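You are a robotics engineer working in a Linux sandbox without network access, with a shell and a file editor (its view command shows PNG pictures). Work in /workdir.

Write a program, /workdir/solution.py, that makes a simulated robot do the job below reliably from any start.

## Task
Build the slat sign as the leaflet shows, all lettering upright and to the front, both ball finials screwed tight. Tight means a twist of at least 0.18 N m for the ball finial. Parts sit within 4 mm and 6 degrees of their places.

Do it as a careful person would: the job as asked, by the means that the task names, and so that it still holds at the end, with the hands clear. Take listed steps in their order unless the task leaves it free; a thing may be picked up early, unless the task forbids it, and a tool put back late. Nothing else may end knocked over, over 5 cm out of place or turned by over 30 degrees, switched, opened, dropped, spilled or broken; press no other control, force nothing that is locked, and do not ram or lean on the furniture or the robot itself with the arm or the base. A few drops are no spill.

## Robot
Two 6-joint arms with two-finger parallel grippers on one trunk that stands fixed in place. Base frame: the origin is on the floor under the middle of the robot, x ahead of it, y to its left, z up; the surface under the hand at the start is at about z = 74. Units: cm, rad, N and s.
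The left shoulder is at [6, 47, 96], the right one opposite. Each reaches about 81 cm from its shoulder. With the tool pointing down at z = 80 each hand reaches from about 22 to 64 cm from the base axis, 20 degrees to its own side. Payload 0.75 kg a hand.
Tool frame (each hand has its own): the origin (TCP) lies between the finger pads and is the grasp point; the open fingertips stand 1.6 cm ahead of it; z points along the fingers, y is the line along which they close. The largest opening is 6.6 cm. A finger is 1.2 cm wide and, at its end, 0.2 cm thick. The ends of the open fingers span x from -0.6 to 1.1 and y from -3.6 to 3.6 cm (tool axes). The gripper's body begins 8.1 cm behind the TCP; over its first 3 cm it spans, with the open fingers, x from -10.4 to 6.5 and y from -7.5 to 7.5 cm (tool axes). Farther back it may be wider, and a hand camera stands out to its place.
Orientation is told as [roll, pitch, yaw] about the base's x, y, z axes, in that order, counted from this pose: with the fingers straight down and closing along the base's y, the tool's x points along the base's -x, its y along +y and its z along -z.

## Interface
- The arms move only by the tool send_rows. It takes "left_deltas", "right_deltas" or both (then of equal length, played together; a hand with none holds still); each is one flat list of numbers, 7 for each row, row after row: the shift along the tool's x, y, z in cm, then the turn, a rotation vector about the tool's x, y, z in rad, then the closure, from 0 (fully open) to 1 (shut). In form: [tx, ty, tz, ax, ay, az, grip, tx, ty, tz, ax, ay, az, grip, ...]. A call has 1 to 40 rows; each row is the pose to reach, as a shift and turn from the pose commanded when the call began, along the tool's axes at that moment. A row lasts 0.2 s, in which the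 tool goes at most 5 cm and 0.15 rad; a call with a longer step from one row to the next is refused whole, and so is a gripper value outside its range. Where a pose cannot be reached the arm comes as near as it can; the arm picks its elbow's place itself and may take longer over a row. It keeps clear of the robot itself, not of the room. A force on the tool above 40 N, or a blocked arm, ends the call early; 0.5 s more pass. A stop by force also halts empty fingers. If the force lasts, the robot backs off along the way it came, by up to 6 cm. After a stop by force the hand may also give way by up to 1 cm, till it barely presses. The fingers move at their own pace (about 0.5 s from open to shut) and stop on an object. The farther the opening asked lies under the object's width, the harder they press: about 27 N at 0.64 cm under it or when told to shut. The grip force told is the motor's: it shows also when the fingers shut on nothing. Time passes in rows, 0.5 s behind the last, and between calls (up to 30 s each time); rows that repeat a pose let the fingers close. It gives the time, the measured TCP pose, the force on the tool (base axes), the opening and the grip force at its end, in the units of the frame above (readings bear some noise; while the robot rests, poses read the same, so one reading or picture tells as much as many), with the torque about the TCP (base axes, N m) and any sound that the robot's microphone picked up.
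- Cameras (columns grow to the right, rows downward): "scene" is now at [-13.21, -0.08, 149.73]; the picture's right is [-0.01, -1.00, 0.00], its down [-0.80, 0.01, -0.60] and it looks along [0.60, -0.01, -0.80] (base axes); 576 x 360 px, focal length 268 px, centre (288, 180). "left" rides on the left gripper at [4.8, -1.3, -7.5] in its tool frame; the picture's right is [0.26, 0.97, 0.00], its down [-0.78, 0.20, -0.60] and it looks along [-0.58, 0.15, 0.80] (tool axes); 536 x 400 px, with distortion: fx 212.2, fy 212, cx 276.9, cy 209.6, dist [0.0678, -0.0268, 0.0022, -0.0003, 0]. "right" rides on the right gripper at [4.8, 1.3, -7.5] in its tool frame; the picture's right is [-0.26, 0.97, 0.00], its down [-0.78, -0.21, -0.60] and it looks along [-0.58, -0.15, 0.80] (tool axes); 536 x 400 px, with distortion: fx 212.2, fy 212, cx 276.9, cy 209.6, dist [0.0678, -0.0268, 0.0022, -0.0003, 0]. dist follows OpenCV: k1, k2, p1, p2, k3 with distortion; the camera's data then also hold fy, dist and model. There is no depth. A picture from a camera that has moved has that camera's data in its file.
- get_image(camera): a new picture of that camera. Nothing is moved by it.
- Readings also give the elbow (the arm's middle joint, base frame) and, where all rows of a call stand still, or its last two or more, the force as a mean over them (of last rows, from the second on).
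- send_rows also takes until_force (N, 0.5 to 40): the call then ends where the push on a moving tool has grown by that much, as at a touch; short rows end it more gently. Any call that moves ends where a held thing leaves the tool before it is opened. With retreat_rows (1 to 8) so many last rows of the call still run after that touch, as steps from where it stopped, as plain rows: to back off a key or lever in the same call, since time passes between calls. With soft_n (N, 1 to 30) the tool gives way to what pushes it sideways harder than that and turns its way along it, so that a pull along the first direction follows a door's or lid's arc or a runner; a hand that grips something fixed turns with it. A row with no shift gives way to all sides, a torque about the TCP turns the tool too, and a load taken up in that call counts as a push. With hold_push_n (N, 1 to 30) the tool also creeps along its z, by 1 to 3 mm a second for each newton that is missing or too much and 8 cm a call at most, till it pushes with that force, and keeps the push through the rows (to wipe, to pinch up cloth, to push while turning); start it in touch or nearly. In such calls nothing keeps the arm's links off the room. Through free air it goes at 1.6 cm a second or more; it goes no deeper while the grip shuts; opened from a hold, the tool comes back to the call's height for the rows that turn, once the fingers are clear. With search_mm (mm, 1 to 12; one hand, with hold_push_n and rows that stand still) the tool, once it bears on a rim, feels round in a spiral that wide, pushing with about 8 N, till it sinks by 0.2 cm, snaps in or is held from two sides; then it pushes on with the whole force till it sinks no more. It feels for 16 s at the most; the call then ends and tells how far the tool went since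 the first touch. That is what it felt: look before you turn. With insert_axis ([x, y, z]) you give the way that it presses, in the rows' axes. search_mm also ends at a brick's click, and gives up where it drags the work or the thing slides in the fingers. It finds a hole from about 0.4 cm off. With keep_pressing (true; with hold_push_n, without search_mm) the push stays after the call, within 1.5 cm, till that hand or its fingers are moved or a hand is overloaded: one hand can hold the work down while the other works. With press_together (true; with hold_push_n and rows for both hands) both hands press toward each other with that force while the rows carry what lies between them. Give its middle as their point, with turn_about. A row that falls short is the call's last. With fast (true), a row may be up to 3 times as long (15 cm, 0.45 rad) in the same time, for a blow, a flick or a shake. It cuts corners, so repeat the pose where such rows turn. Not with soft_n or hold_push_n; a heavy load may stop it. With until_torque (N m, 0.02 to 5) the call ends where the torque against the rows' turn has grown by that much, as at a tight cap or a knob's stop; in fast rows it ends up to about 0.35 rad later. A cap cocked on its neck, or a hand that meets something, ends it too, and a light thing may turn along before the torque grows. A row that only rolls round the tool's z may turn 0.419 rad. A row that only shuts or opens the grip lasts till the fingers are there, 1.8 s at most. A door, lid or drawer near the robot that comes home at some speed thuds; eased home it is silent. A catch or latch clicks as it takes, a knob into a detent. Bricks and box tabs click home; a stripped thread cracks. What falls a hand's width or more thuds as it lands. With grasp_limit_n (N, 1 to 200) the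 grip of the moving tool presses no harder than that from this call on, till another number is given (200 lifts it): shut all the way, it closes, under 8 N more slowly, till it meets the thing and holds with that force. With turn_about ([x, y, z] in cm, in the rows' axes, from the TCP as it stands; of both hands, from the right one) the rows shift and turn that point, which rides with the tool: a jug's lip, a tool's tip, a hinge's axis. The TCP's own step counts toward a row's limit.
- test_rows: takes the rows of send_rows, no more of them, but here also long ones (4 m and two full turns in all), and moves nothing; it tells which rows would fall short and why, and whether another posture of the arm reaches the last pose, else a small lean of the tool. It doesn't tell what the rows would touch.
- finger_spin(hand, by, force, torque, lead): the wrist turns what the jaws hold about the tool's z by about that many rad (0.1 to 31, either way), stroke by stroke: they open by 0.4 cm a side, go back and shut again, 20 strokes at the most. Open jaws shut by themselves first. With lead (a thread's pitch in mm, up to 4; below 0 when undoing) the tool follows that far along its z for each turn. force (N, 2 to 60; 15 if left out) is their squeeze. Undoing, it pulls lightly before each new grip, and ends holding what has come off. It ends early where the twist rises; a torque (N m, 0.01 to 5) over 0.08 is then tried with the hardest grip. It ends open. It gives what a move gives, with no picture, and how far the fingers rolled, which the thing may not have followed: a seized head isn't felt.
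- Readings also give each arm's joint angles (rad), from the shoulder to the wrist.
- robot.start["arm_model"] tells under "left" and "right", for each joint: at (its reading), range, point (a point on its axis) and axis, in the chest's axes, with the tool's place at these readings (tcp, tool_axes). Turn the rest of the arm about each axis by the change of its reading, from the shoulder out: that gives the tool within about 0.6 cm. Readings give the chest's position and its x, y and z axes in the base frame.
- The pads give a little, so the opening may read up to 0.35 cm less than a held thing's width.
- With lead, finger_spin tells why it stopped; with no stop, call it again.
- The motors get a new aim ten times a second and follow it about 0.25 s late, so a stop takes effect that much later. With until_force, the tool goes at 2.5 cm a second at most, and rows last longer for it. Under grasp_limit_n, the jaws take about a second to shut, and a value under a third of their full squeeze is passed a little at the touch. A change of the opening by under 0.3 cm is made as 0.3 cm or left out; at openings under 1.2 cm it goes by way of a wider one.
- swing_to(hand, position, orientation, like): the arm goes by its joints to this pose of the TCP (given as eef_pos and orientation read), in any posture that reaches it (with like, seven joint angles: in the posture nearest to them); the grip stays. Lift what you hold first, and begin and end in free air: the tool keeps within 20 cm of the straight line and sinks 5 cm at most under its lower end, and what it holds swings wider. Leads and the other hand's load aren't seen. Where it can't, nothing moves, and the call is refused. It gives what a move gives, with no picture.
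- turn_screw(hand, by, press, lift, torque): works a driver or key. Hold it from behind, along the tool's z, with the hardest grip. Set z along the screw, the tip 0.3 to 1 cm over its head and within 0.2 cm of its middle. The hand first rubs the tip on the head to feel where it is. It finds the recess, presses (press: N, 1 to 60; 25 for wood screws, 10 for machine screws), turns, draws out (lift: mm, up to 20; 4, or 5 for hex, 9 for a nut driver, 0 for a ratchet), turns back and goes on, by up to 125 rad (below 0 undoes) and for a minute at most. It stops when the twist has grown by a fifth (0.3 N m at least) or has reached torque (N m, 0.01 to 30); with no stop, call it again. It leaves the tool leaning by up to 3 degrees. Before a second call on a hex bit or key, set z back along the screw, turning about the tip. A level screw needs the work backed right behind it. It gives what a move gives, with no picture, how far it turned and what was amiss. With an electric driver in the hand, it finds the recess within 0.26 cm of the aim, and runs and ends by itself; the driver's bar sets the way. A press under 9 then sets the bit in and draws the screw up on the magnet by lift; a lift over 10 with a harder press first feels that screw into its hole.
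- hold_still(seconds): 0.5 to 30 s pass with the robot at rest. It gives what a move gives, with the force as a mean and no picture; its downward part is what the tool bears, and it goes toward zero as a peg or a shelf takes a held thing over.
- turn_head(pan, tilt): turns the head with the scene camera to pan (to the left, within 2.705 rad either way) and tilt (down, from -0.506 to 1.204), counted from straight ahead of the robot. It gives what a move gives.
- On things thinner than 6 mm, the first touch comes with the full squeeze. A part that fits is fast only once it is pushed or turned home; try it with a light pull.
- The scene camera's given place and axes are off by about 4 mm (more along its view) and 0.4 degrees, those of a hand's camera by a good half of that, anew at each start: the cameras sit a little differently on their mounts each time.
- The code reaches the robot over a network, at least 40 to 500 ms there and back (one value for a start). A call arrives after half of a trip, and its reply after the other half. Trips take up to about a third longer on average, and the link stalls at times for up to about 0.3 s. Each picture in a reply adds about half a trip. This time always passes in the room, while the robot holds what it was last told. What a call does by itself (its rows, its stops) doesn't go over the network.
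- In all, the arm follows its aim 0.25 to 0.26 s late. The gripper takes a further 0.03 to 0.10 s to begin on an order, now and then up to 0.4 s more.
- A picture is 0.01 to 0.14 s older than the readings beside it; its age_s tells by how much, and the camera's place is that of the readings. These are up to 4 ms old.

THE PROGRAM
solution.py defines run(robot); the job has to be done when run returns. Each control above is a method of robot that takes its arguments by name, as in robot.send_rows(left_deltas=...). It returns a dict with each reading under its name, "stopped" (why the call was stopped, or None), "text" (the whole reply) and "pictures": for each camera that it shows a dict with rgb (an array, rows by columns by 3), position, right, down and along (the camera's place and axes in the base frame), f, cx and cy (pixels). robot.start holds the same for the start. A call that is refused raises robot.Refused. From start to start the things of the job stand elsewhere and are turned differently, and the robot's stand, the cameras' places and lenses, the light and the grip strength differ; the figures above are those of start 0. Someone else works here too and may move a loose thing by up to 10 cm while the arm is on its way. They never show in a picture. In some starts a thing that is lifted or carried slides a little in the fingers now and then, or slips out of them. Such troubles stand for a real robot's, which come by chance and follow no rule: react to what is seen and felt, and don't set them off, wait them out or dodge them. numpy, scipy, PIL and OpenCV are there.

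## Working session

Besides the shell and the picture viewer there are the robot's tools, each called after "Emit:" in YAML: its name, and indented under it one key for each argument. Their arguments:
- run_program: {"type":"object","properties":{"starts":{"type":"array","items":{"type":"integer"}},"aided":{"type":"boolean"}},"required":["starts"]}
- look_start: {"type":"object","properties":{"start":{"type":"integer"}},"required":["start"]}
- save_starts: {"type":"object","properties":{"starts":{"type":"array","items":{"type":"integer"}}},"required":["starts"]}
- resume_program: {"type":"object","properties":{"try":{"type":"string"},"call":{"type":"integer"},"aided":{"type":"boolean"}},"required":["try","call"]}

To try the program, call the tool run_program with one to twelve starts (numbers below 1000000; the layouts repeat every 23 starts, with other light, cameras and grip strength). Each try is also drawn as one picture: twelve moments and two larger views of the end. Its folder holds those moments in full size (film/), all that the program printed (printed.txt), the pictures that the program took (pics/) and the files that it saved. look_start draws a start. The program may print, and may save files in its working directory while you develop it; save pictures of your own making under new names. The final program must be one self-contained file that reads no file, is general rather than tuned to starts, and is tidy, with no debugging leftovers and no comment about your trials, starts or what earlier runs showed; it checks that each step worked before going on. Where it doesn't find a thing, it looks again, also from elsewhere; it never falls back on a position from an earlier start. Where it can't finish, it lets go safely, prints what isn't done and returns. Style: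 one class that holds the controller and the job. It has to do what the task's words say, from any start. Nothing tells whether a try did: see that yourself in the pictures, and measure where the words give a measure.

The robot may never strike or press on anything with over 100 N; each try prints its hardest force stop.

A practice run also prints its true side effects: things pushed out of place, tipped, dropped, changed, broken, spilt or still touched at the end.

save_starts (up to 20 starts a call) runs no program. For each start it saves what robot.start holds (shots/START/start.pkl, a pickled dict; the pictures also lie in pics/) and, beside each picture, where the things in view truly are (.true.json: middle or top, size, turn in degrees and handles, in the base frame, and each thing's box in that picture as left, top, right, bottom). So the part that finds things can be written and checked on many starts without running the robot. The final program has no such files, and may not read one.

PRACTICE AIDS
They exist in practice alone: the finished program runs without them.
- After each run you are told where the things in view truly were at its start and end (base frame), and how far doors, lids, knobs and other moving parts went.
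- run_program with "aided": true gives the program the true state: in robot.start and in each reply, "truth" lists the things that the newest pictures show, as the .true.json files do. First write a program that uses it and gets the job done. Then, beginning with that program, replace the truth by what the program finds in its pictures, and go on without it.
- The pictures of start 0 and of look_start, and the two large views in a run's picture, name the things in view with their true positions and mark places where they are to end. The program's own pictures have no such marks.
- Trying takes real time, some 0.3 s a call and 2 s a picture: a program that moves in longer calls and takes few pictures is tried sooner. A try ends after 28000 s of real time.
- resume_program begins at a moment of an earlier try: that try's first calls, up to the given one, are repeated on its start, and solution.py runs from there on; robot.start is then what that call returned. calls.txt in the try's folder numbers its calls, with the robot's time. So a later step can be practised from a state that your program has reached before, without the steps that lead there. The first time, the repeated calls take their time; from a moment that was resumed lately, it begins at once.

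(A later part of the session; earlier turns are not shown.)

```bash
cd /workdir && cat src/45_look.py src/50_move.py
```

```text
    # -------------------------------------------------------------------------------- looking

    def read(self, reply):
        """Takes over the readings of a reply."""
        self.reply = reply
        for arm in self.arms:
            axes = Rotation.from_euler("xyz", reply[arm.name + "_orientation"]).as_matrix() @ DOWN
            tool = pose(reply[arm.name + "_eef_pos"], axes)
            if arm.lens is None:
                picture = reply["pictures"][arm.name]
                arm.lens = arm.mount.rest = inv(tool) @ camera_pose(picture)
                arm.view, arm.shoulder = view_of(picture, arm.camera), arm.base.rest
            arm.width = reply[arm.name + "_grip_width"]
            arm.fingers[0].rest, arm.fingers[1].rest = shift(y=np.array([0.5, -0.5]) * arm.width)
            self.moved(arm, tool)
        self.refresh()

    def moved(self, arm, tool):
        q = joints_for(arm.side, inv(arm.shoulder) @ tool)
        keep = np.exp(-length(q - arm.q) / 0.7)
        arm.hand.rest = untwist(keep * twist(arm.hand.rest))
        self.loosen(arm.hand, WOBBLE * np.sqrt(1 - keep ** 2), keep)
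        arm.q = q

    def picture(self, arm=None):
        """A new view from a hand's camera, or else from the head's."""
        name = arm.name if arm else "scene"
        picture = self.robot.get_image(camera=name)["pictures"][name]
        if arm:
            self.moved(arm, camera_pose(picture) @ inv(arm.lens))
            self.put(arm.camera, np.eye(4), [0.008] * 3 + [0.0005] * 3, arm.mount)
        else:
            self.head.rest = camera_pose(picture)
        self.refresh()
        return view_of(picture, arm.camera if arm else self.scene)

    def blockers(self):
        return self.things(but=[self.table, self.surroundings])

    def tint(self, view):
        """Gives a view its colours, taken against the bare table's."""
        if view.tints is None:
            points = np.stack(grid(np.arange(20, 70, 1.5), np.arange(-50, 34, 1.5), TABLE), 1)
            pixels, shown = project(view, points)
            shown[shown] = ~hidden(view.camera.world[:3, 3], points[shown], self.blockers())
            pixels = pixels[shown] if shown.sum() > 20 else pixels
            logs = np.log((view.image + 8) / (np.median(sample(view.image, pixels), 0) + 8))
            view.tints = np.float32(logs @ np.array([[1 / 3, 1, 0], [1 / 3, -1, -1], [1 / 3, 0, 1]]))

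    def tints_at(self, view, frame, points):
        """The tints at those of these points of a frame that show; None if few do."""
        self.tint(view)
        points = apply(frame.world, points)
        pixels, shown = project(view, points)
        shown &= ~hidden(view.camera.world[:3, 3], points, self.blockers())
        return sample(view.tints, pixels[shown]) if shown.sum() >= max(2, len(points) / 4) else None

    def motions(self, view, nodes):
        """The errors that bear on a view of these nodes, and how each node moves with them."""
        motions = np.array([self.motion(node) for node in nodes]) - self.motion(view.camera)
        used = np.flatnonzero((np.abs(motions).max((0, 1)) > 1e-9) & (self.cov.diagonal() > 0))
        return used, motions[:, :, used]

    def guesses(self, view, nodes):
        """A few sets of errors that lay the nodes' edges near those in the picture."""
        marks = marks_of(view, nodes, self.blockers())
        if marks.weights.sum() < 3:
            return []
        used, motions = self.motions(view, nodes)
        pixels, rows = trace(view, marks)
        pick = np.searchsorted(np.cumsum(marks.weights), np.linspace(0.002, 0.998, 300)
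                               * marks.weights.sum())
        variances, axes = np.linalg.eigh(self.cov[np.ix_(used, used)])
        scales = np.sqrt(variances.clip(1e-14))
        moves = rows[pick] @ motions[marks.owner[pick]] @ (axes * scales)
        ways = np.linalg.eigh(np.tensordot(moves, moves, ((0, 1), (0, 1))))[1][:, :-7:-1]
        mixes = best_mixes(view, pixels[pick], marks.normals[pick], moves @ ways)
        return [self.cov[:, used] @ (axes / scales) @ ways @ mix for mix in mixes]

    def fit(self, view, nodes, errors, radii=(4, 3, 2.5, 2, 1.5)):
        """Refines errors till the nodes' edges lie on the picture's. Nothing is taken over yet."""
        self.refresh(errors)
        marks = marks_of(view, nodes, self.blockers())
        if not len(marks.owner):
            return None
        shown = marks.totals
        used, motions = self.motions(view, nodes)
        cov, motions = self.cov[np.ix_(used, used)], motions[marks.owner]
        for radius in radii:
            pixels, rows = trace(view, marks)
            rows = np.einsum("nk,nka,nam->nm", marks.normals, rows, motions, optimize=True)
            miss, strength = edges_near(view, pixels, marks, radius)
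            goal = miss + rows @ errors[used]
            for _ in range(4):
                trust = marks.trust * strength / (1 + (miss / (0.45 * radius)) ** 2) ** 2
                gain = rows.T @ (rows * trust[:, None])
                pull = np.linalg.solve(np.eye(len(used)) + gain @ cov, rows.T @ (goal * trust))
                miss = goal - rows @ (cov @ pull)
            errors = self.cov[:, used] @ pull
            self.refresh(errors)
        agreed = np.bincount(marks.owner, marks.weights * strength * np.exp(-(miss / 0.9) ** 2),
                             len(nodes))
        surprise = pull @ cov @ pull
        return SimpleNamespace(errors=errors, used=used, gain=gain, pull=pull, surprise=surprise,
                               shown=shown, shares=agreed / (shown + 2),
                               merit=(agreed.sum() - 0.15 * surprise) / (shown.sum() + 5))

    def best_fit(self, view, nodes):
        fits = [self.fit(view, nodes, errors) for errors in self.guesses(view, nodes)]
        self.refresh()
        return max(filter(None, fits), key=lambda fit: fit.merit, default=None)

    def suspect(self, view, nodes, fit, frames, part=None):
        """Tries whether these (frame, sigma) are far off. If that fits clearly better, they are loosened.

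        A part in a hand is sought by itself, and if it fits poorly, also turned between the pads.
        """
        cov, self.cov = self.cov, np.zeros_like(self.cov)
        for frame, sigma in frames:
            self.loosen(frame, sigma)
        extra, starts, fits = self.cov, [0 * fit.errors], [fit]
        if part:
            pivots = [0, -0.25, 0.25, -0.5, 0.5] if fit.shares[index(part, nodes)] < 0.55 else [0]
            starts = fit.errors + np.outer(pivots, np.eye(len(cov))[part.parent.slot[4]])
        for start in starts:
            self.refresh(start)
            self.cov = extra if part else cov + extra
            guesses = self.guesses(view, [part] if part else nodes)
            self.cov = cov + extra
            fits += filter(None, (self.fit(view, nodes, start + errors) for errors in guesses))
        bold, self.cov = max(fits, key=lambda fit: fit.merit), cov
        if bold.merit > fit.merit + 0.01 and (bold.shares > np.maximum(fit.shares + 0.07, 0.55)).any():
            print('   suspect', [f.name for f, _ in frames], fit.shown.astype(int), fit.shares, bold.shares, [(bold.errors - fit.errors)[f.slot] for f, _ in frames]) #D
            self.cov[bold.used, bold.used] += (1.5 * extra.diagonal()[bold.used] * bold.pull) ** 2
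            fit = self.fit(view, nodes, bold.errors, (2, 1.5)) or fit
        self.refresh()
        return fit

    def wary_fit(self, view, nodes):
        """The best fit, also if a part has slid in a hand, a thing was nudged or an arm has strayed."""
        fit = self.best_fit(view, nodes)
        for arm in self.arms:
            if fit and among(arm.held, nodes) and fit.shares[index(arm.held, nodes)] < 0.85:
                fit = self.suspect(view, nodes, fit, [(arm.grasp, SLIDE)], arm.held)
        if fit and (fit.shares[fit.shown > 20] < 0.75).any():
            roots = [node for node in self.parts + self.racks if node.parent is None
                     and any(among(node, lineage(other)) for other in nodes)]
            fit = self.suspect(view, nodes, fit, [(arm.hand, 3 * WOBBLE) for arm in self.arms]
                               + [(root, NUDGE) for root in roots])
        return fit

    def observe(self, view, nodes, search=True, least=0.42):
        """Corrects all frames by what a view shows of these nodes; returns those that it confirms."""
        nodes = [node for node in nodes if among(node, self.things())]
        if not nodes:
            return []
        fit = self.wary_fit(view, nodes) if search else self.fit(view, nodes, np.zeros(len(self.cov)))
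        self.shares = fit and (round(float(fit.surprise)), fit.shares, fit.shown.astype(int)) #D
        if fit and fit.surprise < 60:
            nodes = [n for n, shown, share in zip(nodes, fit.shown, fit.shares)
                     if shown > 3.5 and share > least]
            fit = nodes and self.fit(view, nodes, fit.errors, (2, 1.5))
            if fit:
                across = self.cov[:, fit.used]
                self.cov = self.cov - across @ np.linalg.solve(
                    np.eye(len(fit.used)) + fit.gain @ across[fit.used], fit.gain @ across.T)
                self.cov = (self.cov + self.cov.T) / 2
                self.refresh(fit.errors, commit=True)
                return nodes
        self.refresh()
        return []

    def candidates(self, view, thing, reach, fallen):
        """Yields (match, pose, whether it lies on something) where a thing's colours show in a view."""
        self.tint(view)
        members = [thing] + self.children(thing)
        middle = apply(thing.world, thing.shape.middle)[:2]
        area = (middle, (reach, reach)) if reach else ((52, -6), (32, 42))
        others = self.things(but=[self.table, self.surroundings, *members, *self.left.body, *self.right.body])
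        twins = [other for other in others if other.name == thing.name]
        for stance in thing.stances if fallen else thing.stances[:1]:
            probes = [(apply(inv(thing.world) @ member.world, point).round(2),
                       (colour,) if colour else member.colour, weight) for member in members
                      for point, colour, weight in probes_of(member, stance if member is thing else np.eye(4))]
            span = 180 if fallen and not among(thing, self.slats) else 90
            yaws = np.arange(-span, span, 3) * DEG + yaw_of(thing.world)
            yaws = yaws[:1] if among(thing, self.finials) and stance[2, 2] > 0.99 else yaws
            kept = 0
            for match, x, y, yaw in likely_places(view, probes, *area, yaws, 8):
                place = upright(x, y, TABLE, yaw) @ stance
                points, radii = apply(place, thing.shape.balls[:, :3]), thing.shape.balls[:, 3]
                raised = (gaps(points, others) < radii / 2).any()
                taken = (gaps(points, twins) < 1).mean() > 0.7 if fallen else raised
                foreign = not reach and gaps(place[:3, 3], [self.surroundings]) < 0
                if match > (0.35 if fallen else 0.2) and kept < 3 and not taken and not foreign:
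                    kept += 1
                    yield match, shift(z=0.7 * raised) @ place, raised

    def find(self, view, thing, reach=None, fallen=False):
        """Searches a view for a thing on the table: all over, or this far round its last place."""
        outlined = [member for member in [thing] + self.children(thing) if len(member.shape.edges)]
        before, cov, options = vars(thing).copy(), self.cov, []
        for match, place, raised in list(self.candidates(view, thing, reach, fallen)):
            self.cov = np.zeros_like(cov)
            self.lay(thing, place, 0.9, raised)
            fit = self.best_fit(view, outlined)
            if fit:
                self.refresh(fit.errors)
                options.append((match + fit.merit - 0.1 * raised, thing.world, raised))
                if fallen: print('   option', match, fit.merit, raised, twist(thing.world)) #D
        self.cov = cov.copy()
        if options:
            _, place, raised = max(options, key=lambda option: option[0])
            self.lay(thing, place, 4, raised)
            if self.observe(view, outlined, search=False):
                return True
        vars(thing).update(before)
        self.cov = cov
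        self.refresh()
        return False

    def lay(self, thing, place, sigma, raised=False):
        """Takes a thing to rest near this place: on the table, or on whatever lies there."""
        if not raised:
            stance = thing.stances[(thing.stances[:, 2, :3] @ place[2, :3]).argmax()]
            floor = place @ inv(stance)
            place = upright(*floor[:2, 3], TABLE, yaw_of(floor)) @ stance
        self.put(thing, place, [0, 0, 0, 0.001, 0.0005, 0])
        spin = 0 if among(thing, self.finials) and place[2, 2] > 0.99 else sigma / 12
        self.unsettle(thing, [sigma, sigma, 0.01 + 0.6 * raised, 0.1 * raised, 0.1 * raised, spin])
        thing.known = True
        self.refresh()

    def read_label(self, view):
        """Turns the foot's frame so that the label is at its front, if a long side shows well."""
        foot = self.foot
        sight = unit(apply(inv(foot.world), view.camera.world[:3, 3]) - 1.8 * Z)
        middle, ends = (
            self.tints_at(view, foot, np.stack(grid(xs, 4.3 * np.sign(sight[1]), [1.4, 2.2]), 1))
            for xs in (np.linspace(-6, 6, 13), [-10, -9, 9, 10]))
        if not self.label_seen and abs(sight[1]) > 0.3 and middle is not None and ends is not None:
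            brighter = np.median(middle[:, 0]) - np.median(ends[:, 0])
            self.label_seen = not 0.15 < brighter < 0.35
            if self.label_seen and (brighter > 0.25) == (sight[1] > 0):
                self.hang(foot, None, foot.world @ turn(Z, np.pi))

    def name_colours(self, view, parts, colours):
        """Tells coloured parts apart, and lists them in the order of these colours."""
        tints = [self.tints_at(view, part, [point for point, _, weight in part.probes if weight > 0])
                 for part in parts]
        if any(tint is None for tint in tints):
            return False
        matches = np.array([[likeness(tint, colour).mean() for tint in tints] for colour in colours])
        rows, order = linear_sum_assignment(matches, maximize=True)
        if np.sort(matches[rows, order])[1] < 0.4:
            return False
        parts[:] = [parts[i] for i in order]
        for part, colour in zip(parts, colours):
            part.colour, part.name = (colour,), f"{colour} {part.name}"
        return True

    def look(self, arm, nodes):
        """Takes a picture with a hand's camera; returns those of these nodes that it confirms."""
        return self.observe(self.picture(arm), nodes)

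    # --------------------------------------------------------------------------------- moving

    def posture(self, arm, tools):
        """The joint readings at which the hand truly is at these poses."""
        return joints_for(arm.side, inv(arm.base.world) @ tools @ inv(arm.hand.rest)) - arm.offsets

    def clearance(self, arm, q, ignore=(), width=None):
        """How much room the arm and its load have in each of these postures."""
        frames = arm.base.world @ chain(arm.side, np.reshape(q, (-1, 6)) + arm.offsets)
        spare = np.array([0, 0, 0, 1])
        half = (arm.width if width is None else width) / 2
        balls = [finger.shape.balls + (0, side * half, 0, 0)
                 for finger, side in zip(arm.fingers, (1, -1))]
        balls.append(arm.hand.shape.balls + 0.3 * spare)
        if arm.held and not among(arm.held, ignore):
            load = arm.held.shape.balls
            balls.append(np.c_[apply(inv(arm.hand.world) @ arm.held.world, load[:, :3]), load[:, 3]])
        balls, forearm = np.concatenate(balls), arm.links[1].shape.balls + spare
        points = np.concatenate([apply(frames[:, 6], balls[:, :3]),
                                 apply(frames[:, 2], forearm[:, :3])], 1)
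        room = np.minimum(gaps(points, self.things([*arm.body, *arm.other.body, arm.held, *ignore])),
                          gaps(points, [n for n in arm.other.body if not among(n, ignore)]) - 1.5)
        return (room - np.r_[balls[:, 3], forearm[:, 3]]).min(1)

    def choose(self, arm, paths, costs, need=0.1, enough=1.0, count=1, stretch=0.0, **options):
        """The cheapest of these joint paths that are in reach and have room, as {index: cost}."""
        reach = leeway(paths).min(1) + stretch
        costs = costs + 600 * np.maximum(0.2 - reach, 0) ** 2
        order = np.flatnonzero((reach > 0) & (np.abs(np.diff(paths, axis=1)) < 0.6).all((1, 2)))
        order, totals = order[np.argsort(costs[order])], {}
        for batch in np.array_split(order, len(order) // 60 + 1):
            if not len(batch) or (np.array([*totals.values()]) <= costs[batch[0]]).sum() >= count:
                break
            room = self.clearance(arm, paths[batch], **options).reshape(len(batch), -1).min(1)
            totals.update({i: costs[i] + 10 * max(1 - r / enough, 0)
                           for i, r in zip(batch, room) if r > need})
        return {i: totals[i] for i in sorted(totals, key=totals.get)[:count]}

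    def route(self, arm, goal):
        """Joint postures that lead to a goal through free air, or None."""
        ends = np.array([arm.q, goal])
        tools = (arm.base.world @ chain(arm.side, ends + arm.offsets))[:, 6]
        ups, backs = grid([0, 5, 12, 22], [0, 5, 12])
        lifts = self.posture(arm, shift(z=ups[1:]) @ tools[:, None] @ shift(z=-backs[1:]))
        strays = (ends[0] + self.random.random((120, 1)) * (ends[1] - ends[0])
                  + self.random.normal(size=(120, 6)) * (0.3, 0.3, 0.3, 0.4, 0.4, 0.5)
                  - (0, 0.25, 0.1, 0, 0, 0))
        stops = np.concatenate([lifts.reshape(-1, 6), strays])
        stops = stops[leeway(stops) > 0]
        stops = np.concatenate([ends, stops[self.clearance(arm, stops) > 1.5]])
        spans = length((stops[:, None] - stops) * LEVERS)
        tight = self.clearance(arm, ends)

        def free(a, b):
            way = np.linspace(stops[a], stops[b], int(spans[a, b] / 1.2) + 2)
            need = (tight + 0.12 * length((way[:, None] - ends) * LEVERS)).min(1).clip(max=2) - 0.15
            return all((self.clearance(arm, way[k]) > need[k]).all()
                       for k in (slice(len(way) // 2 % 5, None, 5), slice(None)))

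        queue, done = [(0.0, 0.0, [0])], set()
        for _ in range(1500):
            while queue and queue[0][2][-1] in done:
                heapq.heappop(queue)
            if not queue:
                break
            _, cost, way = heapq.heappop(queue)
            if len(way) == 1 or free(*way[-2:]):
                if way[-1] == 1:
                    return stops[way]
                done.add(way[-1])
                for stop in set(range(len(stops))) - done:
                    total = cost + spans[way[-1], stop] + 3
                    heapq.heappush(queue, (total + 1.3 * spans[stop, 1], total, way + [stop]))
        return None

    def send(self, arm, aims, **options):
        """Commands these poses, seen from the shoulder; tells whether nothing stopped the arm."""
        require(leeway(joints_for(arm.side, aims)).min() > -0.07, "a move is out of reach")
        rows = [arm.aim]
        for aim in aims:
            step = length(twist(inv(rows[-1]) @ aim).reshape(2, 3)) / (4.5, 0.14)
            rows += list(between(rows[-1], aim, np.linspace(0, 1, int(step.max()) + 2)[1:]))
        for batch in np.array_split(rows[1:], len(rows) // 40 + 1):
            deltas = np.c_[twist(inv(arm.aim) @ batch), np.full(len(batch), arm.closure)]
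            self.read(self.robot.send_rows(**{arm.name + "_deltas": deltas.ravel().tolist()}, **options))
            arm.aim = chain(arm.side, arm.q)[6] if self.reply["stopped"] else batch[-1]
            if arm.held and arm.width < arm.hold.width / 2:
                self.lose(arm)
            if self.reply["stopped"]:
                return False
        return True

    def lose(self, arm):
        """Breaks off when a part has slipped out. Near its former place, it may have dropped back."""
        part, arm.held = arm.held, None
        parent, rest = part.home
        if parent and length((parent.world @ rest - part.world)[:2, 3]) < 2:
            self.put(part, rest, [0.3, 0.1, 0.1, 0.1, 0.02, 0.02], parent)
        else:
            self.put(part, part.world, 0)
            part.known = False
        raise RuntimeError(f"the {part.name} slipped out")

    def aims(self, arm, q, heading=None, force=0 * Z, point=TIP):
        """The poses to command for these joint angles, with sag and friction made good.

        The joints are to move with this heading, and a point in the tool's frame is to bear a force.
        """
        frames = arm.base.world @ chain(arm.side, q + arm.offsets)
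        moment = np.cross(apply(frames[..., 6, :, :], [point])[..., 0, :], force)
        wrench = np.concatenate([force + 0 * moment, moment], -1)
        lead = GIVE * np.einsum("...ja,...a->...j", joint_screws(arm.side, frames), wrench) / 100
        heading = np.clip(lead / 0.003, -1, 1) if heading is None else heading
        lead += arm.drag[:, 0] + heading * arm.drag[:, 1] - sag(arm.side, q)
        return chain(arm.side, q + lead)[..., 6, :, :]

    def follow(self, arm, way, pace=2.6, force=0 * Z):
        """Moves through these postures, `pace` cm a row, with the fingertips bearing this force."""
        start = arm.q
        way = np.concatenate([[start], np.reshape(way, (-1, 6))])
        marks = np.r_[0, np.cumsum(length(np.diff(way, axis=0) * LEVERS) + 1e-9)]
        shares = np.linspace(0, 1, int(1.25 * marks[-1] / pace) + 2)
        shares = np.interp(np.r_[shares, 1], [0, 0.12, 0.85, 1], [0, 0.06, 0.94, 1])
        path = np.stack([np.interp(shares * marks[-1], marks, joint) for joint in way.T], 1)
        steps = np.diff(path, axis=0)
        steps[-1] = steps[-2]
        heading = np.clip(steps * len(steps) / 0.003, -1, 1)
        done = self.send(arm, self.aims(arm, path[1:], heading, force))
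        if done and not force.any():
            self.learn_drag(arm, start, heading[-1], arm.aim)
        return done

    def slide(self, arm, step, point=None, pace=0.5, free=True):
        """Shifts a point that rides with the hand; returns by how much it fell short.

        The aim is not turned, which keeps the wrist steady. A joint stays put till its aim leaves
        a band of friction, so the aims are sought at which such joints take the point there.
        """
        point = arm.hand.world[:3, 3] if point is None else point
        start, local = arm.q, apply(inv(arm.joints.world), point)
        count = int(length(step) / pace) + 1
        steps = np.outer(np.r_[1:count + 1, count] / count, step)
        aims = pose(arm.aim[:3, 3] + steps, arm.aim[:3, :3])
        lag = sag(arm.side, joints_for(arm.side, aims)) - arm.drag[:, 0]
        for _ in range(50):
            rests = joints_for(arm.side, aims) + lag
            q = np.clip(start, rests - arm.drag[:, 1], rests + arm.drag[:, 1])
            tools = arm.base.world @ chain(arm.side, q + arm.offsets)[:, 6]
            aims[:, :3, 3] += 0.7 * np.clip(point + steps - apply(tools, [local])[:, 0], -0.3, 0.3)
        eased = pose(self.aims(arm, q[-1], 0)[:3, 3], arm.aim[:3, :3])
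        if self.send(arm, np.array([*aims, aims[-1], aims[-1], eased]) if free else aims) and free:
            self.learn_drag(arm, start, np.sign(arm.q - start), aims[-1])
        return point + step - apply(arm.joints.world, local)

    def learn_drag(self, arm, start, heading, aim):
        """Updates each joint's steady lag and its band of friction after a move through free air."""
        change = min(1.0, length(arm.q - start) / 0.6)
        arm.drag_cov += np.diag([1.5e-3, 1e-3]) ** 2 * (change + 0.1)
        lags = joints_for(arm.side, aim) + sag(arm.side, arm.q) - arm.q
        for j, (steady, band) in enumerate(arm.drag):
            slid = abs(arm.q[j] - start[j]) > 0.003 and abs(heading[j]) > 0.9
            if slid or abs(lags[j] - steady) > band:
                row = np.array([1, np.sign(heading[j] if slid else lags[j] - steady)])
                gain = arm.drag_cov[j] @ row / (row @ arm.drag_cov[j] @ row + 2e-3 ** 2)
                arm.drag[j] += gain * np.clip(lags[j] - row @ arm.drag[j], -0.008, 0.008)
                arm.drag_cov[j] -= np.outer(gain, row @ arm.drag_cov[j])
        arm.drag[:, 1] = arm.drag[:, 1].clip(0.5 * STICKING, 2 * STICKING)

    def press(self, arm, force, point=None):
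        """Draws the aim ahead till a point on the hand bears this force; returns how it moved."""
        point = apply(arm.hand.world, TIP) if point is None else point
        local = apply(inv(arm.joints.world), point)
        aim = self.aims(arm, arm.q, None, force, local)
        self.send(arm, between(arm.aim, aim, [0.3, 0.6, 0.85, 1, 1]))
        return apply(arm.joints.world, local) - point

    def steer(self, arm, tool, pace=1.0):
        """Moves the hand straight to a pose."""
        way = self.posture(arm, between(arm.hand.world, tool, np.linspace(0, 1, 9)[1:]))
        return self.follow(arm, way, pace)

    def settle(self, arm, node, goal, points, within=0.05, tilt=0.03, tries=8):
        """Brings the hand, or the part in it, to a pose in free air; mostly these points of it count.

        It returns how far they stay off sideways.
        """
        for left in range(tries, -1, -1):
            places = apply(node.world, points)
            misses = apply(goal, points) - places
            step, sideways = misses.mean(0), length(misses[:, :2]).max()
            turned = (length(twist(inv(node.world) @ goal)[3:]) > tilt * (1 + 0.3 * (tries - left))
                      or length((misses - step)[:, :2]).max() > 0.9 * within)
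            if not left or (not turned and sideways < within and abs(step[2]) < 3 * within):
                return sideways
            if turned and left > 2:
                self.steer(arm, goal @ inv(node.world) @ arm.hand.world)
            else:
                self.slide(arm, step, places.mean(0))

    def roll(self, arm, angle):
        """Turns the wrist alone, about the tool's z; tells whether nothing stopped it."""
        angles = np.linspace(0, angle, int(abs(angle) / 0.4) + 2)[1:]
        rows = np.outer(angles, np.eye(7)[5]) + arm.closure * np.eye(7)[6]
        self.read(self.robot.send_rows(**{arm.name + "_deltas": rows.ravel().tolist()}))
        arm.aim = chain(arm.side, arm.q)[6] if self.reply["stopped"] else arm.aim @ turn(Z, angle)
        return not self.reply["stopped"]

    def travel(self, arm, goal):
        """Goes to a posture by a free way; tells whether it got there."""
        way = self.route(arm, goal) if leeway(goal) > -0.04 else None
        return way is not None and self.follow(arm, way[1:])

    def park(self, arm):
        """Draws an arm back to its own side, out of the head's view of the work."""
        goal = self.posture(arm, pose((24, 52 * arm.side, 107), DOWN))
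        return length(goal - arm.q) < 0.15 or self.travel(arm, goal)

    def anchor(self, arm, place):
        """Sends an arm to a place by its joints, which also makes its commanded pose known."""
        self.read(self.robot.swing_to(hand=arm.name, position=list(place), orientation=[0, 0, 0]))
        arm.aim = inv(arm.shoulder) @ pose(place, DOWN)

    def grip(self, arm, width):
        """Sets the fingers' opening; 0 shuts them with full force."""
        arm.closure = 1 - width / OPEN
        rows = [0.0] * 6 + [arm.closure]
        self.read(self.robot.send_rows(**{arm.name + "_deltas": rows * 2}))
```

```bash
cd /workdir && cat src/55_find.py src/57_handle.py src/60_haul.py
```

```text
    # ------------------------------------------------------------------------- finding things

    def free_arms(self):
        return [arm for arm in self.arms if not arm.held]

    def lookouts(self):
        """Yields views of the whole work: the head's, then a few from each free hand."""
        yield self.picture()
        for arm in self.free_arms():
            for x, y, z, heading, lean in LOOKOUTS:
                tool = shift(x, y * arm.side, z) @ leaning(heading * arm.side * DEG, lean * DEG)
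                if self.travel(arm, self.posture(arm, tool)):
                    yield self.picture(arm)
            self.park(arm)

    def survey(self):
        """Finds the kit from the head, then learns each arm's errors from what its camera sees."""
        for arm in self.arms:
            self.observe(arm.view, arm.fingers)
        for arm in self.arms:
            self.anchor(arm, (24, 52 * arm.side, 107))
        self.read(self.robot.turn_head(pan=0, tilt=0.85))
        things = [self.spacer_rack, self.slat_rack, self.foot, self.post_rack, self.star_rack,
                  self.leaflet, self.rail, *self.finials]
        for view in self.lookouts():
            if view.camera is self.scene or self.observe(view, self.parts):
                for thing in things:
                    if not thing.known:
                        self.find(view, thing)
                self.read_labels(view)
        missing = [thing.name for thing in things if not thing.known]
        require(not missing, f"the {', '.join(missing)} could not be found")
        require(len(self.slats[0].colour) == len(self.stars[0].colour) == 1, "the colours are not clear")
        self.surroundings.shape = surroundings_shape(self.slat_rack.world[1, 3] + 11)

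    def read_labels(self, view):
        if self.foot.known:
            self.read_label(view)
        for rack, parts, colours in ((self.slat_rack, self.slats, SLATS),
                                     (self.star_rack, self.stars, STARS)):
            if rack.known and len(parts[0].colour) > 1:
                self.name_colours(view, parts, colours)

    def views_round(self, place):
        """Yields views of a place from the nearest free hand, twice, and from the head."""
        heading, lean, spin, distance = grid(np.arange(0, 360, 30) * DEG, [0, 0.25, 0.5, 0.75],
                                             np.arange(4) * np.pi / 2, [22, 29])
        eyes = pose(place) @ leaning(heading, lean, spin) @ shift(z=-distance) @ turn(Y, 20 * DEG)
        arm = min(self.free_arms(), key=lambda arm: length(arm.base.world[:3, 3] - place))
        self.park(arm.other)
        postures = self.posture(arm, eyes @ pose(-arm.lens[:3, 3]))
        for _ in range(2):
            costs = 8 * lean + 0.1 * distance + 5 * self.random.random(len(lean))
            if any(self.travel(arm, postures[i])
                   for i in self.choose(arm, postures[:, None], costs, 2, 3, count=4)):
                self.grip(arm, OPEN)
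                yield self.picture(arm)
        self.park(arm)
        yield self.picture()

    def kin(self, part):
        """The parts that stand on the same thing as this one."""
        return [other for other in self.parts if lineage(other)[-1] is lineage(part)[-1]]

    def shows(self, view, part, least=0.42):
        """Tells whether a view shows a part in its place, by its edges and its colour."""
        if not among(part, self.observe(view, self.kin(part), least=least)):
            return False
        points = [point for point, _, weight in part.probes if weight > 0]
        tints = self.tints_at(view, part, points) if part.colour else None
        return tints is None or likeness(tints, part.colour[0]).mean() > 0.3

    def spot(self, part):
        """Looks for a part in its place, and round there; tells whether it was found."""
        for view in self.views_round(apply(part.world, part.shape.middle)):
            if part.parent and len(self.kin(part)) > 1 and not self.observe(view, self.kin(part)):
                self.find(view, lineage(part)[-1], 12)
            if self.shows(view, part, 0.6) or self.find(view, part, 12, part is not self.foot):
                return True
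        return False

    def seek(self, part):
        """Makes sure where a part is. If it is not near its last place, it is sought all over."""
        finds = (self.find(view, part, None, part is not self.foot) for view in self.lookouts())
        require(self.spot(part) or any(found and self.spot(part) for found in finds),
                f"the {part.name} is lost")
        print('#', self.robot.n(), 'sought', part.name, twist(part.world), part.parent and part.parent.name) #D

    # ------------------------------------------------------------------------ taking the parts

    def hover(self, arm, tool, distance):
        """Goes to about this far behind a tool pose."""
        inward = unit((arm.base.world - tool)[:3, 3] * (1, 1, 0))
        draw, rise = grid([0, 2, 4, 7], [0, 3, -2])
        tools = pose(np.outer(draw, inward) + np.outer(rise, Z)) @ tool @ shift(z=-distance)
        postures = self.posture(arm, tools)
        return any(self.travel(arm, postures[i]) for i in self.choose(
            arm, postures[:, None], draw + np.abs(rise), 0.3, count=3, ignore=[self.surroundings]))

    def come_near(self, arm, part, tool, opening):
        """Nears a part in two stages, and checks at each that it is still there."""
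        self.part = part
        self.park(arm.other)
        self.grip(arm, opening)
        self.unsettle(lineage(part)[-1], 0.5 * NUDGE)
        for distance in (11, 4.5):
            require(self.hover(arm, tool(), distance), f"there is no way to the {part.name}")
            seen = self.shows(self.picture(arm), part)
            print('#', self.robot.n(), 'near' if seen else 'NOT SEEN', part.name, distance, self.shares) #D
            require(seen, f"the {part.name} is not where it was")

    def placings(self, arm, part, ways, opening, seats, costs, rises, **options):
        """The cheapest of these seats and ways of holding at which a hand can lower a part and let go.

        It returns {cost: (seat, way)}. The costs come as a row for each seat.
        """
        seat, way = grid(np.arange(len(seats)), np.arange(len(ways)))
        tools = seats[seat, None] @ ways[way]
        ups = shift(z=np.outer((rises + np.zeros(len(seats)))[seat], [0.15, 0.4, 0.7, 1]))
        paths = self.posture(arm, np.concatenate([tools, ups @ tools[:, 2:]], 1))
        best = self.choose(arm, paths, costs.ravel(), enough=0.6, width=opening,
                           ignore=[part, self.surroundings, *arm.other.body], **options)
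        return {cost + 1e-9 * i: (seat[i], way[i]) for i, cost in best.items()}

    def plan(self, parts, seats, costs, rises):
        """The best (arm, part, hold) to take one of these parts and lower it to one of these seats."""
        options = {}
        for arm, part in itertools.product(self.arms, parts):
            for holds in part.holds:
                tools, opening = part.world @ holds.taken, holds.opening[0]
                tools = np.concatenate([tools, shift(z=holds.lift[0]) @ tools[:, 2:]], 1)
                takes = self.choose(arm, self.posture(arm, tools), holds.cost, enough=0.3, count=200,
                                    width=opening, ignore=[self.surroundings, *arm.other.body])
                if takes:
                    holds, totals = some(holds, list(takes)), np.add.outer(costs, list(takes.values()))
                    for cost, (_, way) in self.placings(
                            arm, part, holds.held, opening, seats, totals, rises).items():
                        options[cost] = arm, part, some(holds, way)
        require(options, f"no hand can take the {parts[0].name} to its place")
        arm, part, hold = options[min(options)]; self.cost = min(options); print('plan', part.name, arm.name, twist(hold.taken[2] @ pose(TIP)), min(options)) #D
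        return options[min(options)]

    def seats_in_reach(self, arm, seats, costs, rises):
        """The best few of these seats for a held part, as it now lies in the hand."""
        part, hold = arm.held, arm.hold
        ways = hold.held @ inv(hold.held[2]) @ inv(part.world) @ arm.hand.world
        best = self.placings(arm, part, ways[None], hold.opening, seats, costs, rises,
                             need=-0.25, stretch=0.04, count=6)
        return [seat for seat, _ in best.values()]

    def close_on(self, arm, part, hold):
        """Goes the last bit to a part and grips it."""
        _, before, grasp = part.world @ hold.taken
        self.settle(arm, arm.hand, before, [TIP], 0.1)
        for _ in range(2):
            tip = apply(arm.hand.world, TIP)
            if length(self.slide(arm, apply(grasp, TIP) - tip, tip)) < 0.15:
                break
        arm.hold = hold
        self.grip(arm, 0)
        print('take', part.name, arm.name, 'short', apply(grasp, TIP) - apply(arm.hand.world, TIP), 'width', arm.width, self.reply[arm.name + '_grasp_force']) #D
        require(abs(arm.width + 0.15 - hold.width) < 0.4, f"the fingers missed the {part.name}")

    def take(self, arm, part, hold):
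        """Grips a part and lifts it till it is seen to be clear of its place."""
        def lowest():
            return apply(part.world, part.shape.points)[:, 2].min()

        self.come_near(arm, part, lambda: part.world @ hold.taken[2], hold.opening)
        self.close_on(arm, part, hold)
        level, part.home = lowest() + hold.lift, (part.parent, part.rest)
        tips = hold.held[2] @ pose(TIP)
        off = twist(inv(part.world @ tips) @ arm.hand.world @ pose(TIP)) * (1, 0, 1, 0, 1, 0)
        self.put(arm.grasp, pose(TIP), SLIP, arm.hand)
        self.put(part, inv(tips @ untwist(off)), 0, arm.grasp)
        arm.held = part
        for _ in range(3):
            if lowest() < level - 1:
                self.slide(arm, (level - lowest()) * Z, pace=0.8)
                self.look(arm, [part])
                print('#', self.robot.n(), 'held', arm.width, twist(arm.grasp.rest), self.shares) #D

    def let_go(self, arm):
        """Opens the fingers and draws them off what they hold."""
        hold, arm.hold, arm.held = arm.hold, None, None
        self.grip(arm, hold.opening)
        self.slide(arm, arm.hand.world[:3, :3] @ (inv(hold.held[2]) @ hold.held[0])[:3, 3], pace=1)

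    def flaws(self, part, arms, places):
        """How far a part at these places is in the foot's way, or beyond these arms' easy reach."""
        points = apply(places, part.shape.balls[:, :3])
        spans = np.min([length((points.mean(1) - arm.base.world[:3, 3])[:, :2]) for arm in arms], 0)
        return (np.maximum(22 - np.abs(points[..., 1] - SITE[1]).min(1), 0)
                + np.maximum(points[..., 0].max(1) - 46, 0) + np.maximum(spans - 50, 0)), spans

    def berths(self, part, arms, stances, worst=np.inf):
        """The free places on the table for a part in these stances, and their costs."""
        x, y, yaw = grid(np.arange(24, 50, 2.0), np.arange(-44, 42, 2.0), np.arange(12) * np.pi / 6)
        seats = np.concatenate(upright(x, y, TABLE, yaw) @ stances[:, None])
        others = self.things(but=[self.table, part, *self.left.body, *self.right.body])
        room = gaps(apply(seats, part.shape.balls[:, :3]), others).min(1)
        flaws, spans = self.flaws(part, arms, seats)
        good = (room > 3.2) & (flaws < worst)
        return seats[good], (5 * flaws + 0.2 * spans * (flaws > 0) - room.clip(max=6))[good]

    def set_down(self, arm, seats, costs):
        """Sets a held part down at one of these places."""
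        part = arm.held
        grasp = inv(part.world) @ arm.hand.world
        reached = (seats[k] for k in self.seats_in_reach(arm, seats, costs, 3)
                   if self.travel(arm, self.posture(arm, shift(z=4) @ seats[k] @ grasp)))
        seat = next(reached, None)
        require(seat is not None, f"there is no way to set the {part.name} down")
        self.look(arm, [part])
        self.settle(arm, part, shift(z=1) @ seat, [0 * Z], 0.4)
        self.slide(arm, ((seat - part.world)[2, 3] - 0.1) * Z, free=False)
        self.lay(part, part.world, 0.2)
        self.let_go(arm)
        print('set', part.name, xyt(seat), xyt(part.world)) #D
        require(self.shows(self.picture(arm), part), f"the {part.name} did not stay put")

    def set_aside(self, part, arms):
        """Stands a part on the table out of the foot's way, where one of these arms reaches it well.

        If no hand can take it all the way, it goes in stages.
        """
        self.empty_hands()
        for _ in range(6):
            worst = self.flaws(part, arms, part.world[None])[0] - 2
            seats, costs = self.berths(part, arms, part.stances[:1], worst)
            if not len(seats):
                return
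            arm, _, hold = self.plan([part], seats, costs, 3)
            self.take(arm, part, hold)
            self.set_down(arm, seats, costs)

    def empty_hands(self):
        """Puts down what the hands hold, in whatever stance they can."""
        for arm in self.arms:
            if arm.held:
                stances = arm.held.stances[:3]
                seats, costs = self.berths(arm.held, [arm], np.r_[stances, shift(z=1.2) @ stances])
                self.set_down(arm, seats, costs + 20 * (seats[:, 2, 3] - seats[:, 2, 2]))

    def clear_way(self):
        """Sets the rail aside, and each finial on the side of the arm that is to screw it on."""
        self.finials.sort(key=lambda part: -part.world[1, 3])
        self.persist(self.set_aside, self.rail, self.arms)
        self.persist(self.set_aside, self.finials[1], [self.right])
        self.persist(self.set_aside, self.finials[0], [self.left])

    # ----------------------------------------------------------------------- hauling the foot

    def chart(self):
        """Works out what it costs to haul the foot to a good site, from each place and by each hole."""
        counts = 35, 33, 49
        places = CHART_CORNER + CHART_CELL * np.stack(grid(*map(np.arange, counts)), 1)
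        frames = upright(*places.T[:2], TABLE, places[:, 2])
        others = self.things(but=[self.table, self.foot, *self.left.body, *self.right.body])
        floor = np.stack(grid(np.arange(0, 90, 0.5), np.arange(-45, 45, 0.5), TABLE + 1.3), 1)
        free = np.minimum(gaps(floor, others), gaps(floor - Z, others)).reshape(180, 180)
        rim = np.stack(grid(np.linspace(-11.5, 11.5, 13), np.linspace(-4.25, 4.25, 5), 0), 1)
        rim = rim[(np.abs(rim[:, 0]) > 11) | (np.abs(rim[:, 1]) > 4)]
        room = map_coordinates(free, (2 * apply(frames, rim) + 90 * Y).T[:2], order=1, mode="nearest")
        crowding = 4 * np.maximum(2 - room.min(0).reshape(counts), 0) ** 2
        holes = apply(frames, np.outer([-1, 1], POST_X * X))
        spans = np.min([length((holes - arm.base.world[:3, 3])[..., :2]).T for arm in self.free_arms()], 0)
        tolls = 1 + crowding + 0.3 * np.maximum(spans - 64, 0).reshape(2, *counts) ** 2
        values = [np.minimum(unrest(places).reshape(counts) + crowding, 500)] * 2
        for k in [0, 1] * 45:
            ends, risks = hauled(places[:, None], 2 * k - 1, HAULS[:12])
            onward = (charted(tolls[k] + values[k], ends) + risks).min(1).reshape(counts)
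            values[k] = np.minimum(values[k], onward)
            values[1 - k] = np.minimum(values[1 - k], values[k] + tolls[k] + 4)
        return SimpleNamespace(crowding=crowding, tolls=tolls, values=values)

    def next_haul(self, chart, pinned, slack):
        """The hole to draw next and the places that the foot is to pass, or None if it may stay."""
        start = np.r_[self.foot.world[:2, 3], yaw_of(self.foot.world)][None]
        steps = np.stack(grid(HAULS[:-1], HAULS, HAULS))
        least, best = (unrest(start) + charted(chart.crowding, start))[0] - slack, None
        for k, hole in enumerate((-1, 1)):
            places, costs = [start], (hole != pinned) * (charted(chart.tolls[k], start) + 4)
            for step in steps:
                ends, risks = hauled(places[-1], hole, step)
                costs = costs + (charted(chart.tolls[k], ends) + risks - 0.3) * np.abs(step) / 3
                places.append(ends)
            costs += np.minimum(charted(chart.values[k], ends),
                                unrest(ends) + charted(chart.crowding, ends))
            costs += 0.3 * np.abs(np.diff(steps, axis=0)).sum(0) / 3
            if costs.min() < least:
                x, y, yaw = np.array([at[costs.argmin()] for at in places[1:3]]).T
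                least, best = costs.min(), (hole, upright(x, y, TABLE, yaw))
        return best

    def pin(self, arm, foot, hole, spin):
        """The tool's poses with its shut fingertips in a hole of the foot, from corner to corner."""
        tips = (foot @ shift(hole * POST_X, 0, FOOT_HEIGHT - 0.55))[..., :3, 3]
        out = (tips - arm.base.world[:3, 3]) * (1, 1, 0)
        lean = np.arcsin(np.clip((length(out) - 56) / 22, 0, 0.8))
        return (pose(tips, rot(np.cross(unit(out), Z) * lean[..., None]))
                @ leaning(yaw_of(foot) + spin, 0) @ pose(0.15 * X - TIP))

    def hook(self, hole, way):
        """Sets shut fingertips into a hole of the foot; returns the arm and its spin."""
        foot, spins, options = self.foot, (np.arange(4) + 0.5) * np.pi / 2, {}
        for arm in self.free_arms():
            tools = self.pin(arm, np.array([foot.world, *way]), hole, spins[:, None])
            paths = self.posture(arm, shift(z=1.2) @ tools)
            costs = 8 * paths[:, -1, 1] + np.abs(paths[:, -1, 5])
            for i, cost in self.choose(arm, paths, costs, enough=0.3, width=0, ignore=[
                    foot, *arm.other.body]).items():
                options[cost] = arm, spins[i]
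        require(options, "no hand reaches the foot")
        arm, spin = options[min(options)]
        self.come_near(arm, foot, lambda: self.pin(arm, foot.world, hole, spin), OPEN)
        self.grip(arm, 0)
        for x, y in (0, 0), (0.25, 0), (0.1, 0.25), (0.1, -0.25), (-0.25, 0), (0.45, 0):
            goal = self.pin(arm, foot.world, hole, spin) @ shift(x, y)
            self.settle(arm, arm.hand, shift(z=1) @ goal, [TIP], 0.08)
            self.slide(arm, -Z, free=False)
            self.press(arm, -PIN_PRESS * Z)
            if self.look(arm, [foot]) and self.is_hooked(arm, hole):
                print('hooked', x, y) #D
                return arm, spin
            self.unhook(arm)
        raise RuntimeError("the fingertips did not get into the foot")

    def is_hooked(self, arm, hole):
        tip = apply(inv(self.foot.world) @ arm.hand.world, TIP) - (hole * POST_X, 0, FOOT_HEIGHT)
        return length(tip[:2]) < 0.8 and tip[2] < -0.05

    def unhook(self, arm):
        self.press(arm, 0 * Z)
        self.slide(arm, 3 * Z, pace=1)

    def haul_foot(self):
        """The foot is too wide to grip. It is drawn to the site by its holes, one at a time."""
        foot, chart, hooked, pinned, friction = self.foot, self.chart(), None, 0, 10.0
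        for count in range(45):
            hole, way = self.next_haul(chart, pinned if hooked else 0, 2 + 0.3 * count) or (0, None)
            if hooked:
                arm, spin = hooked
                path = hole == pinned and self.posture(arm, self.pin(arm, way, hole, spin))
                if hole != pinned or not self.choose(arm, path[None], 0, ignore=[foot]):
                    hooked = self.unhook(arm)
            if not hole:
                return
            if not hooked:
                hooked, pinned = self.hook(hole, way), hole
                continue
            start, goal = apply(np.array([foot.world, way[-1]]), [hole * POST_X * X])[:, 0]
            self.follow(arm, path, 0.7, friction * unit(goal - start) - PIN_PRESS * Z)
            step = (apply(arm.hand.world, TIP) - start) * (1, 1, 0)
            friction = np.clip(friction + 3 * (goal - start - step) @ unit(goal - start), 3, 20)
            place = np.r_[foot.world[:2, 3], yaw_of(foot.world)]
            for _ in range(4):
                place, _ = hauled(place, hole, (step[0] + 1j * step[1]) / 4)
            self.lay(foot, upright(*place[:2], TABLE, place[2]), 0.7)
            print('haul', hole, arm.name, goal - start, step, friction, xyt(foot.world)) #D
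            if not (self.look(arm, [foot]) and self.is_hooked(arm, hole)):
                hooked = self.unhook(arm)
                self.seek(foot)
            print('   ', xyt(foot.world), apply(inv(self.foot.world) @ arm.hand.world, TIP), self.reply[arm.name + '_ft_force']) #D
        raise RuntimeError("the foot did not get to the site")
```

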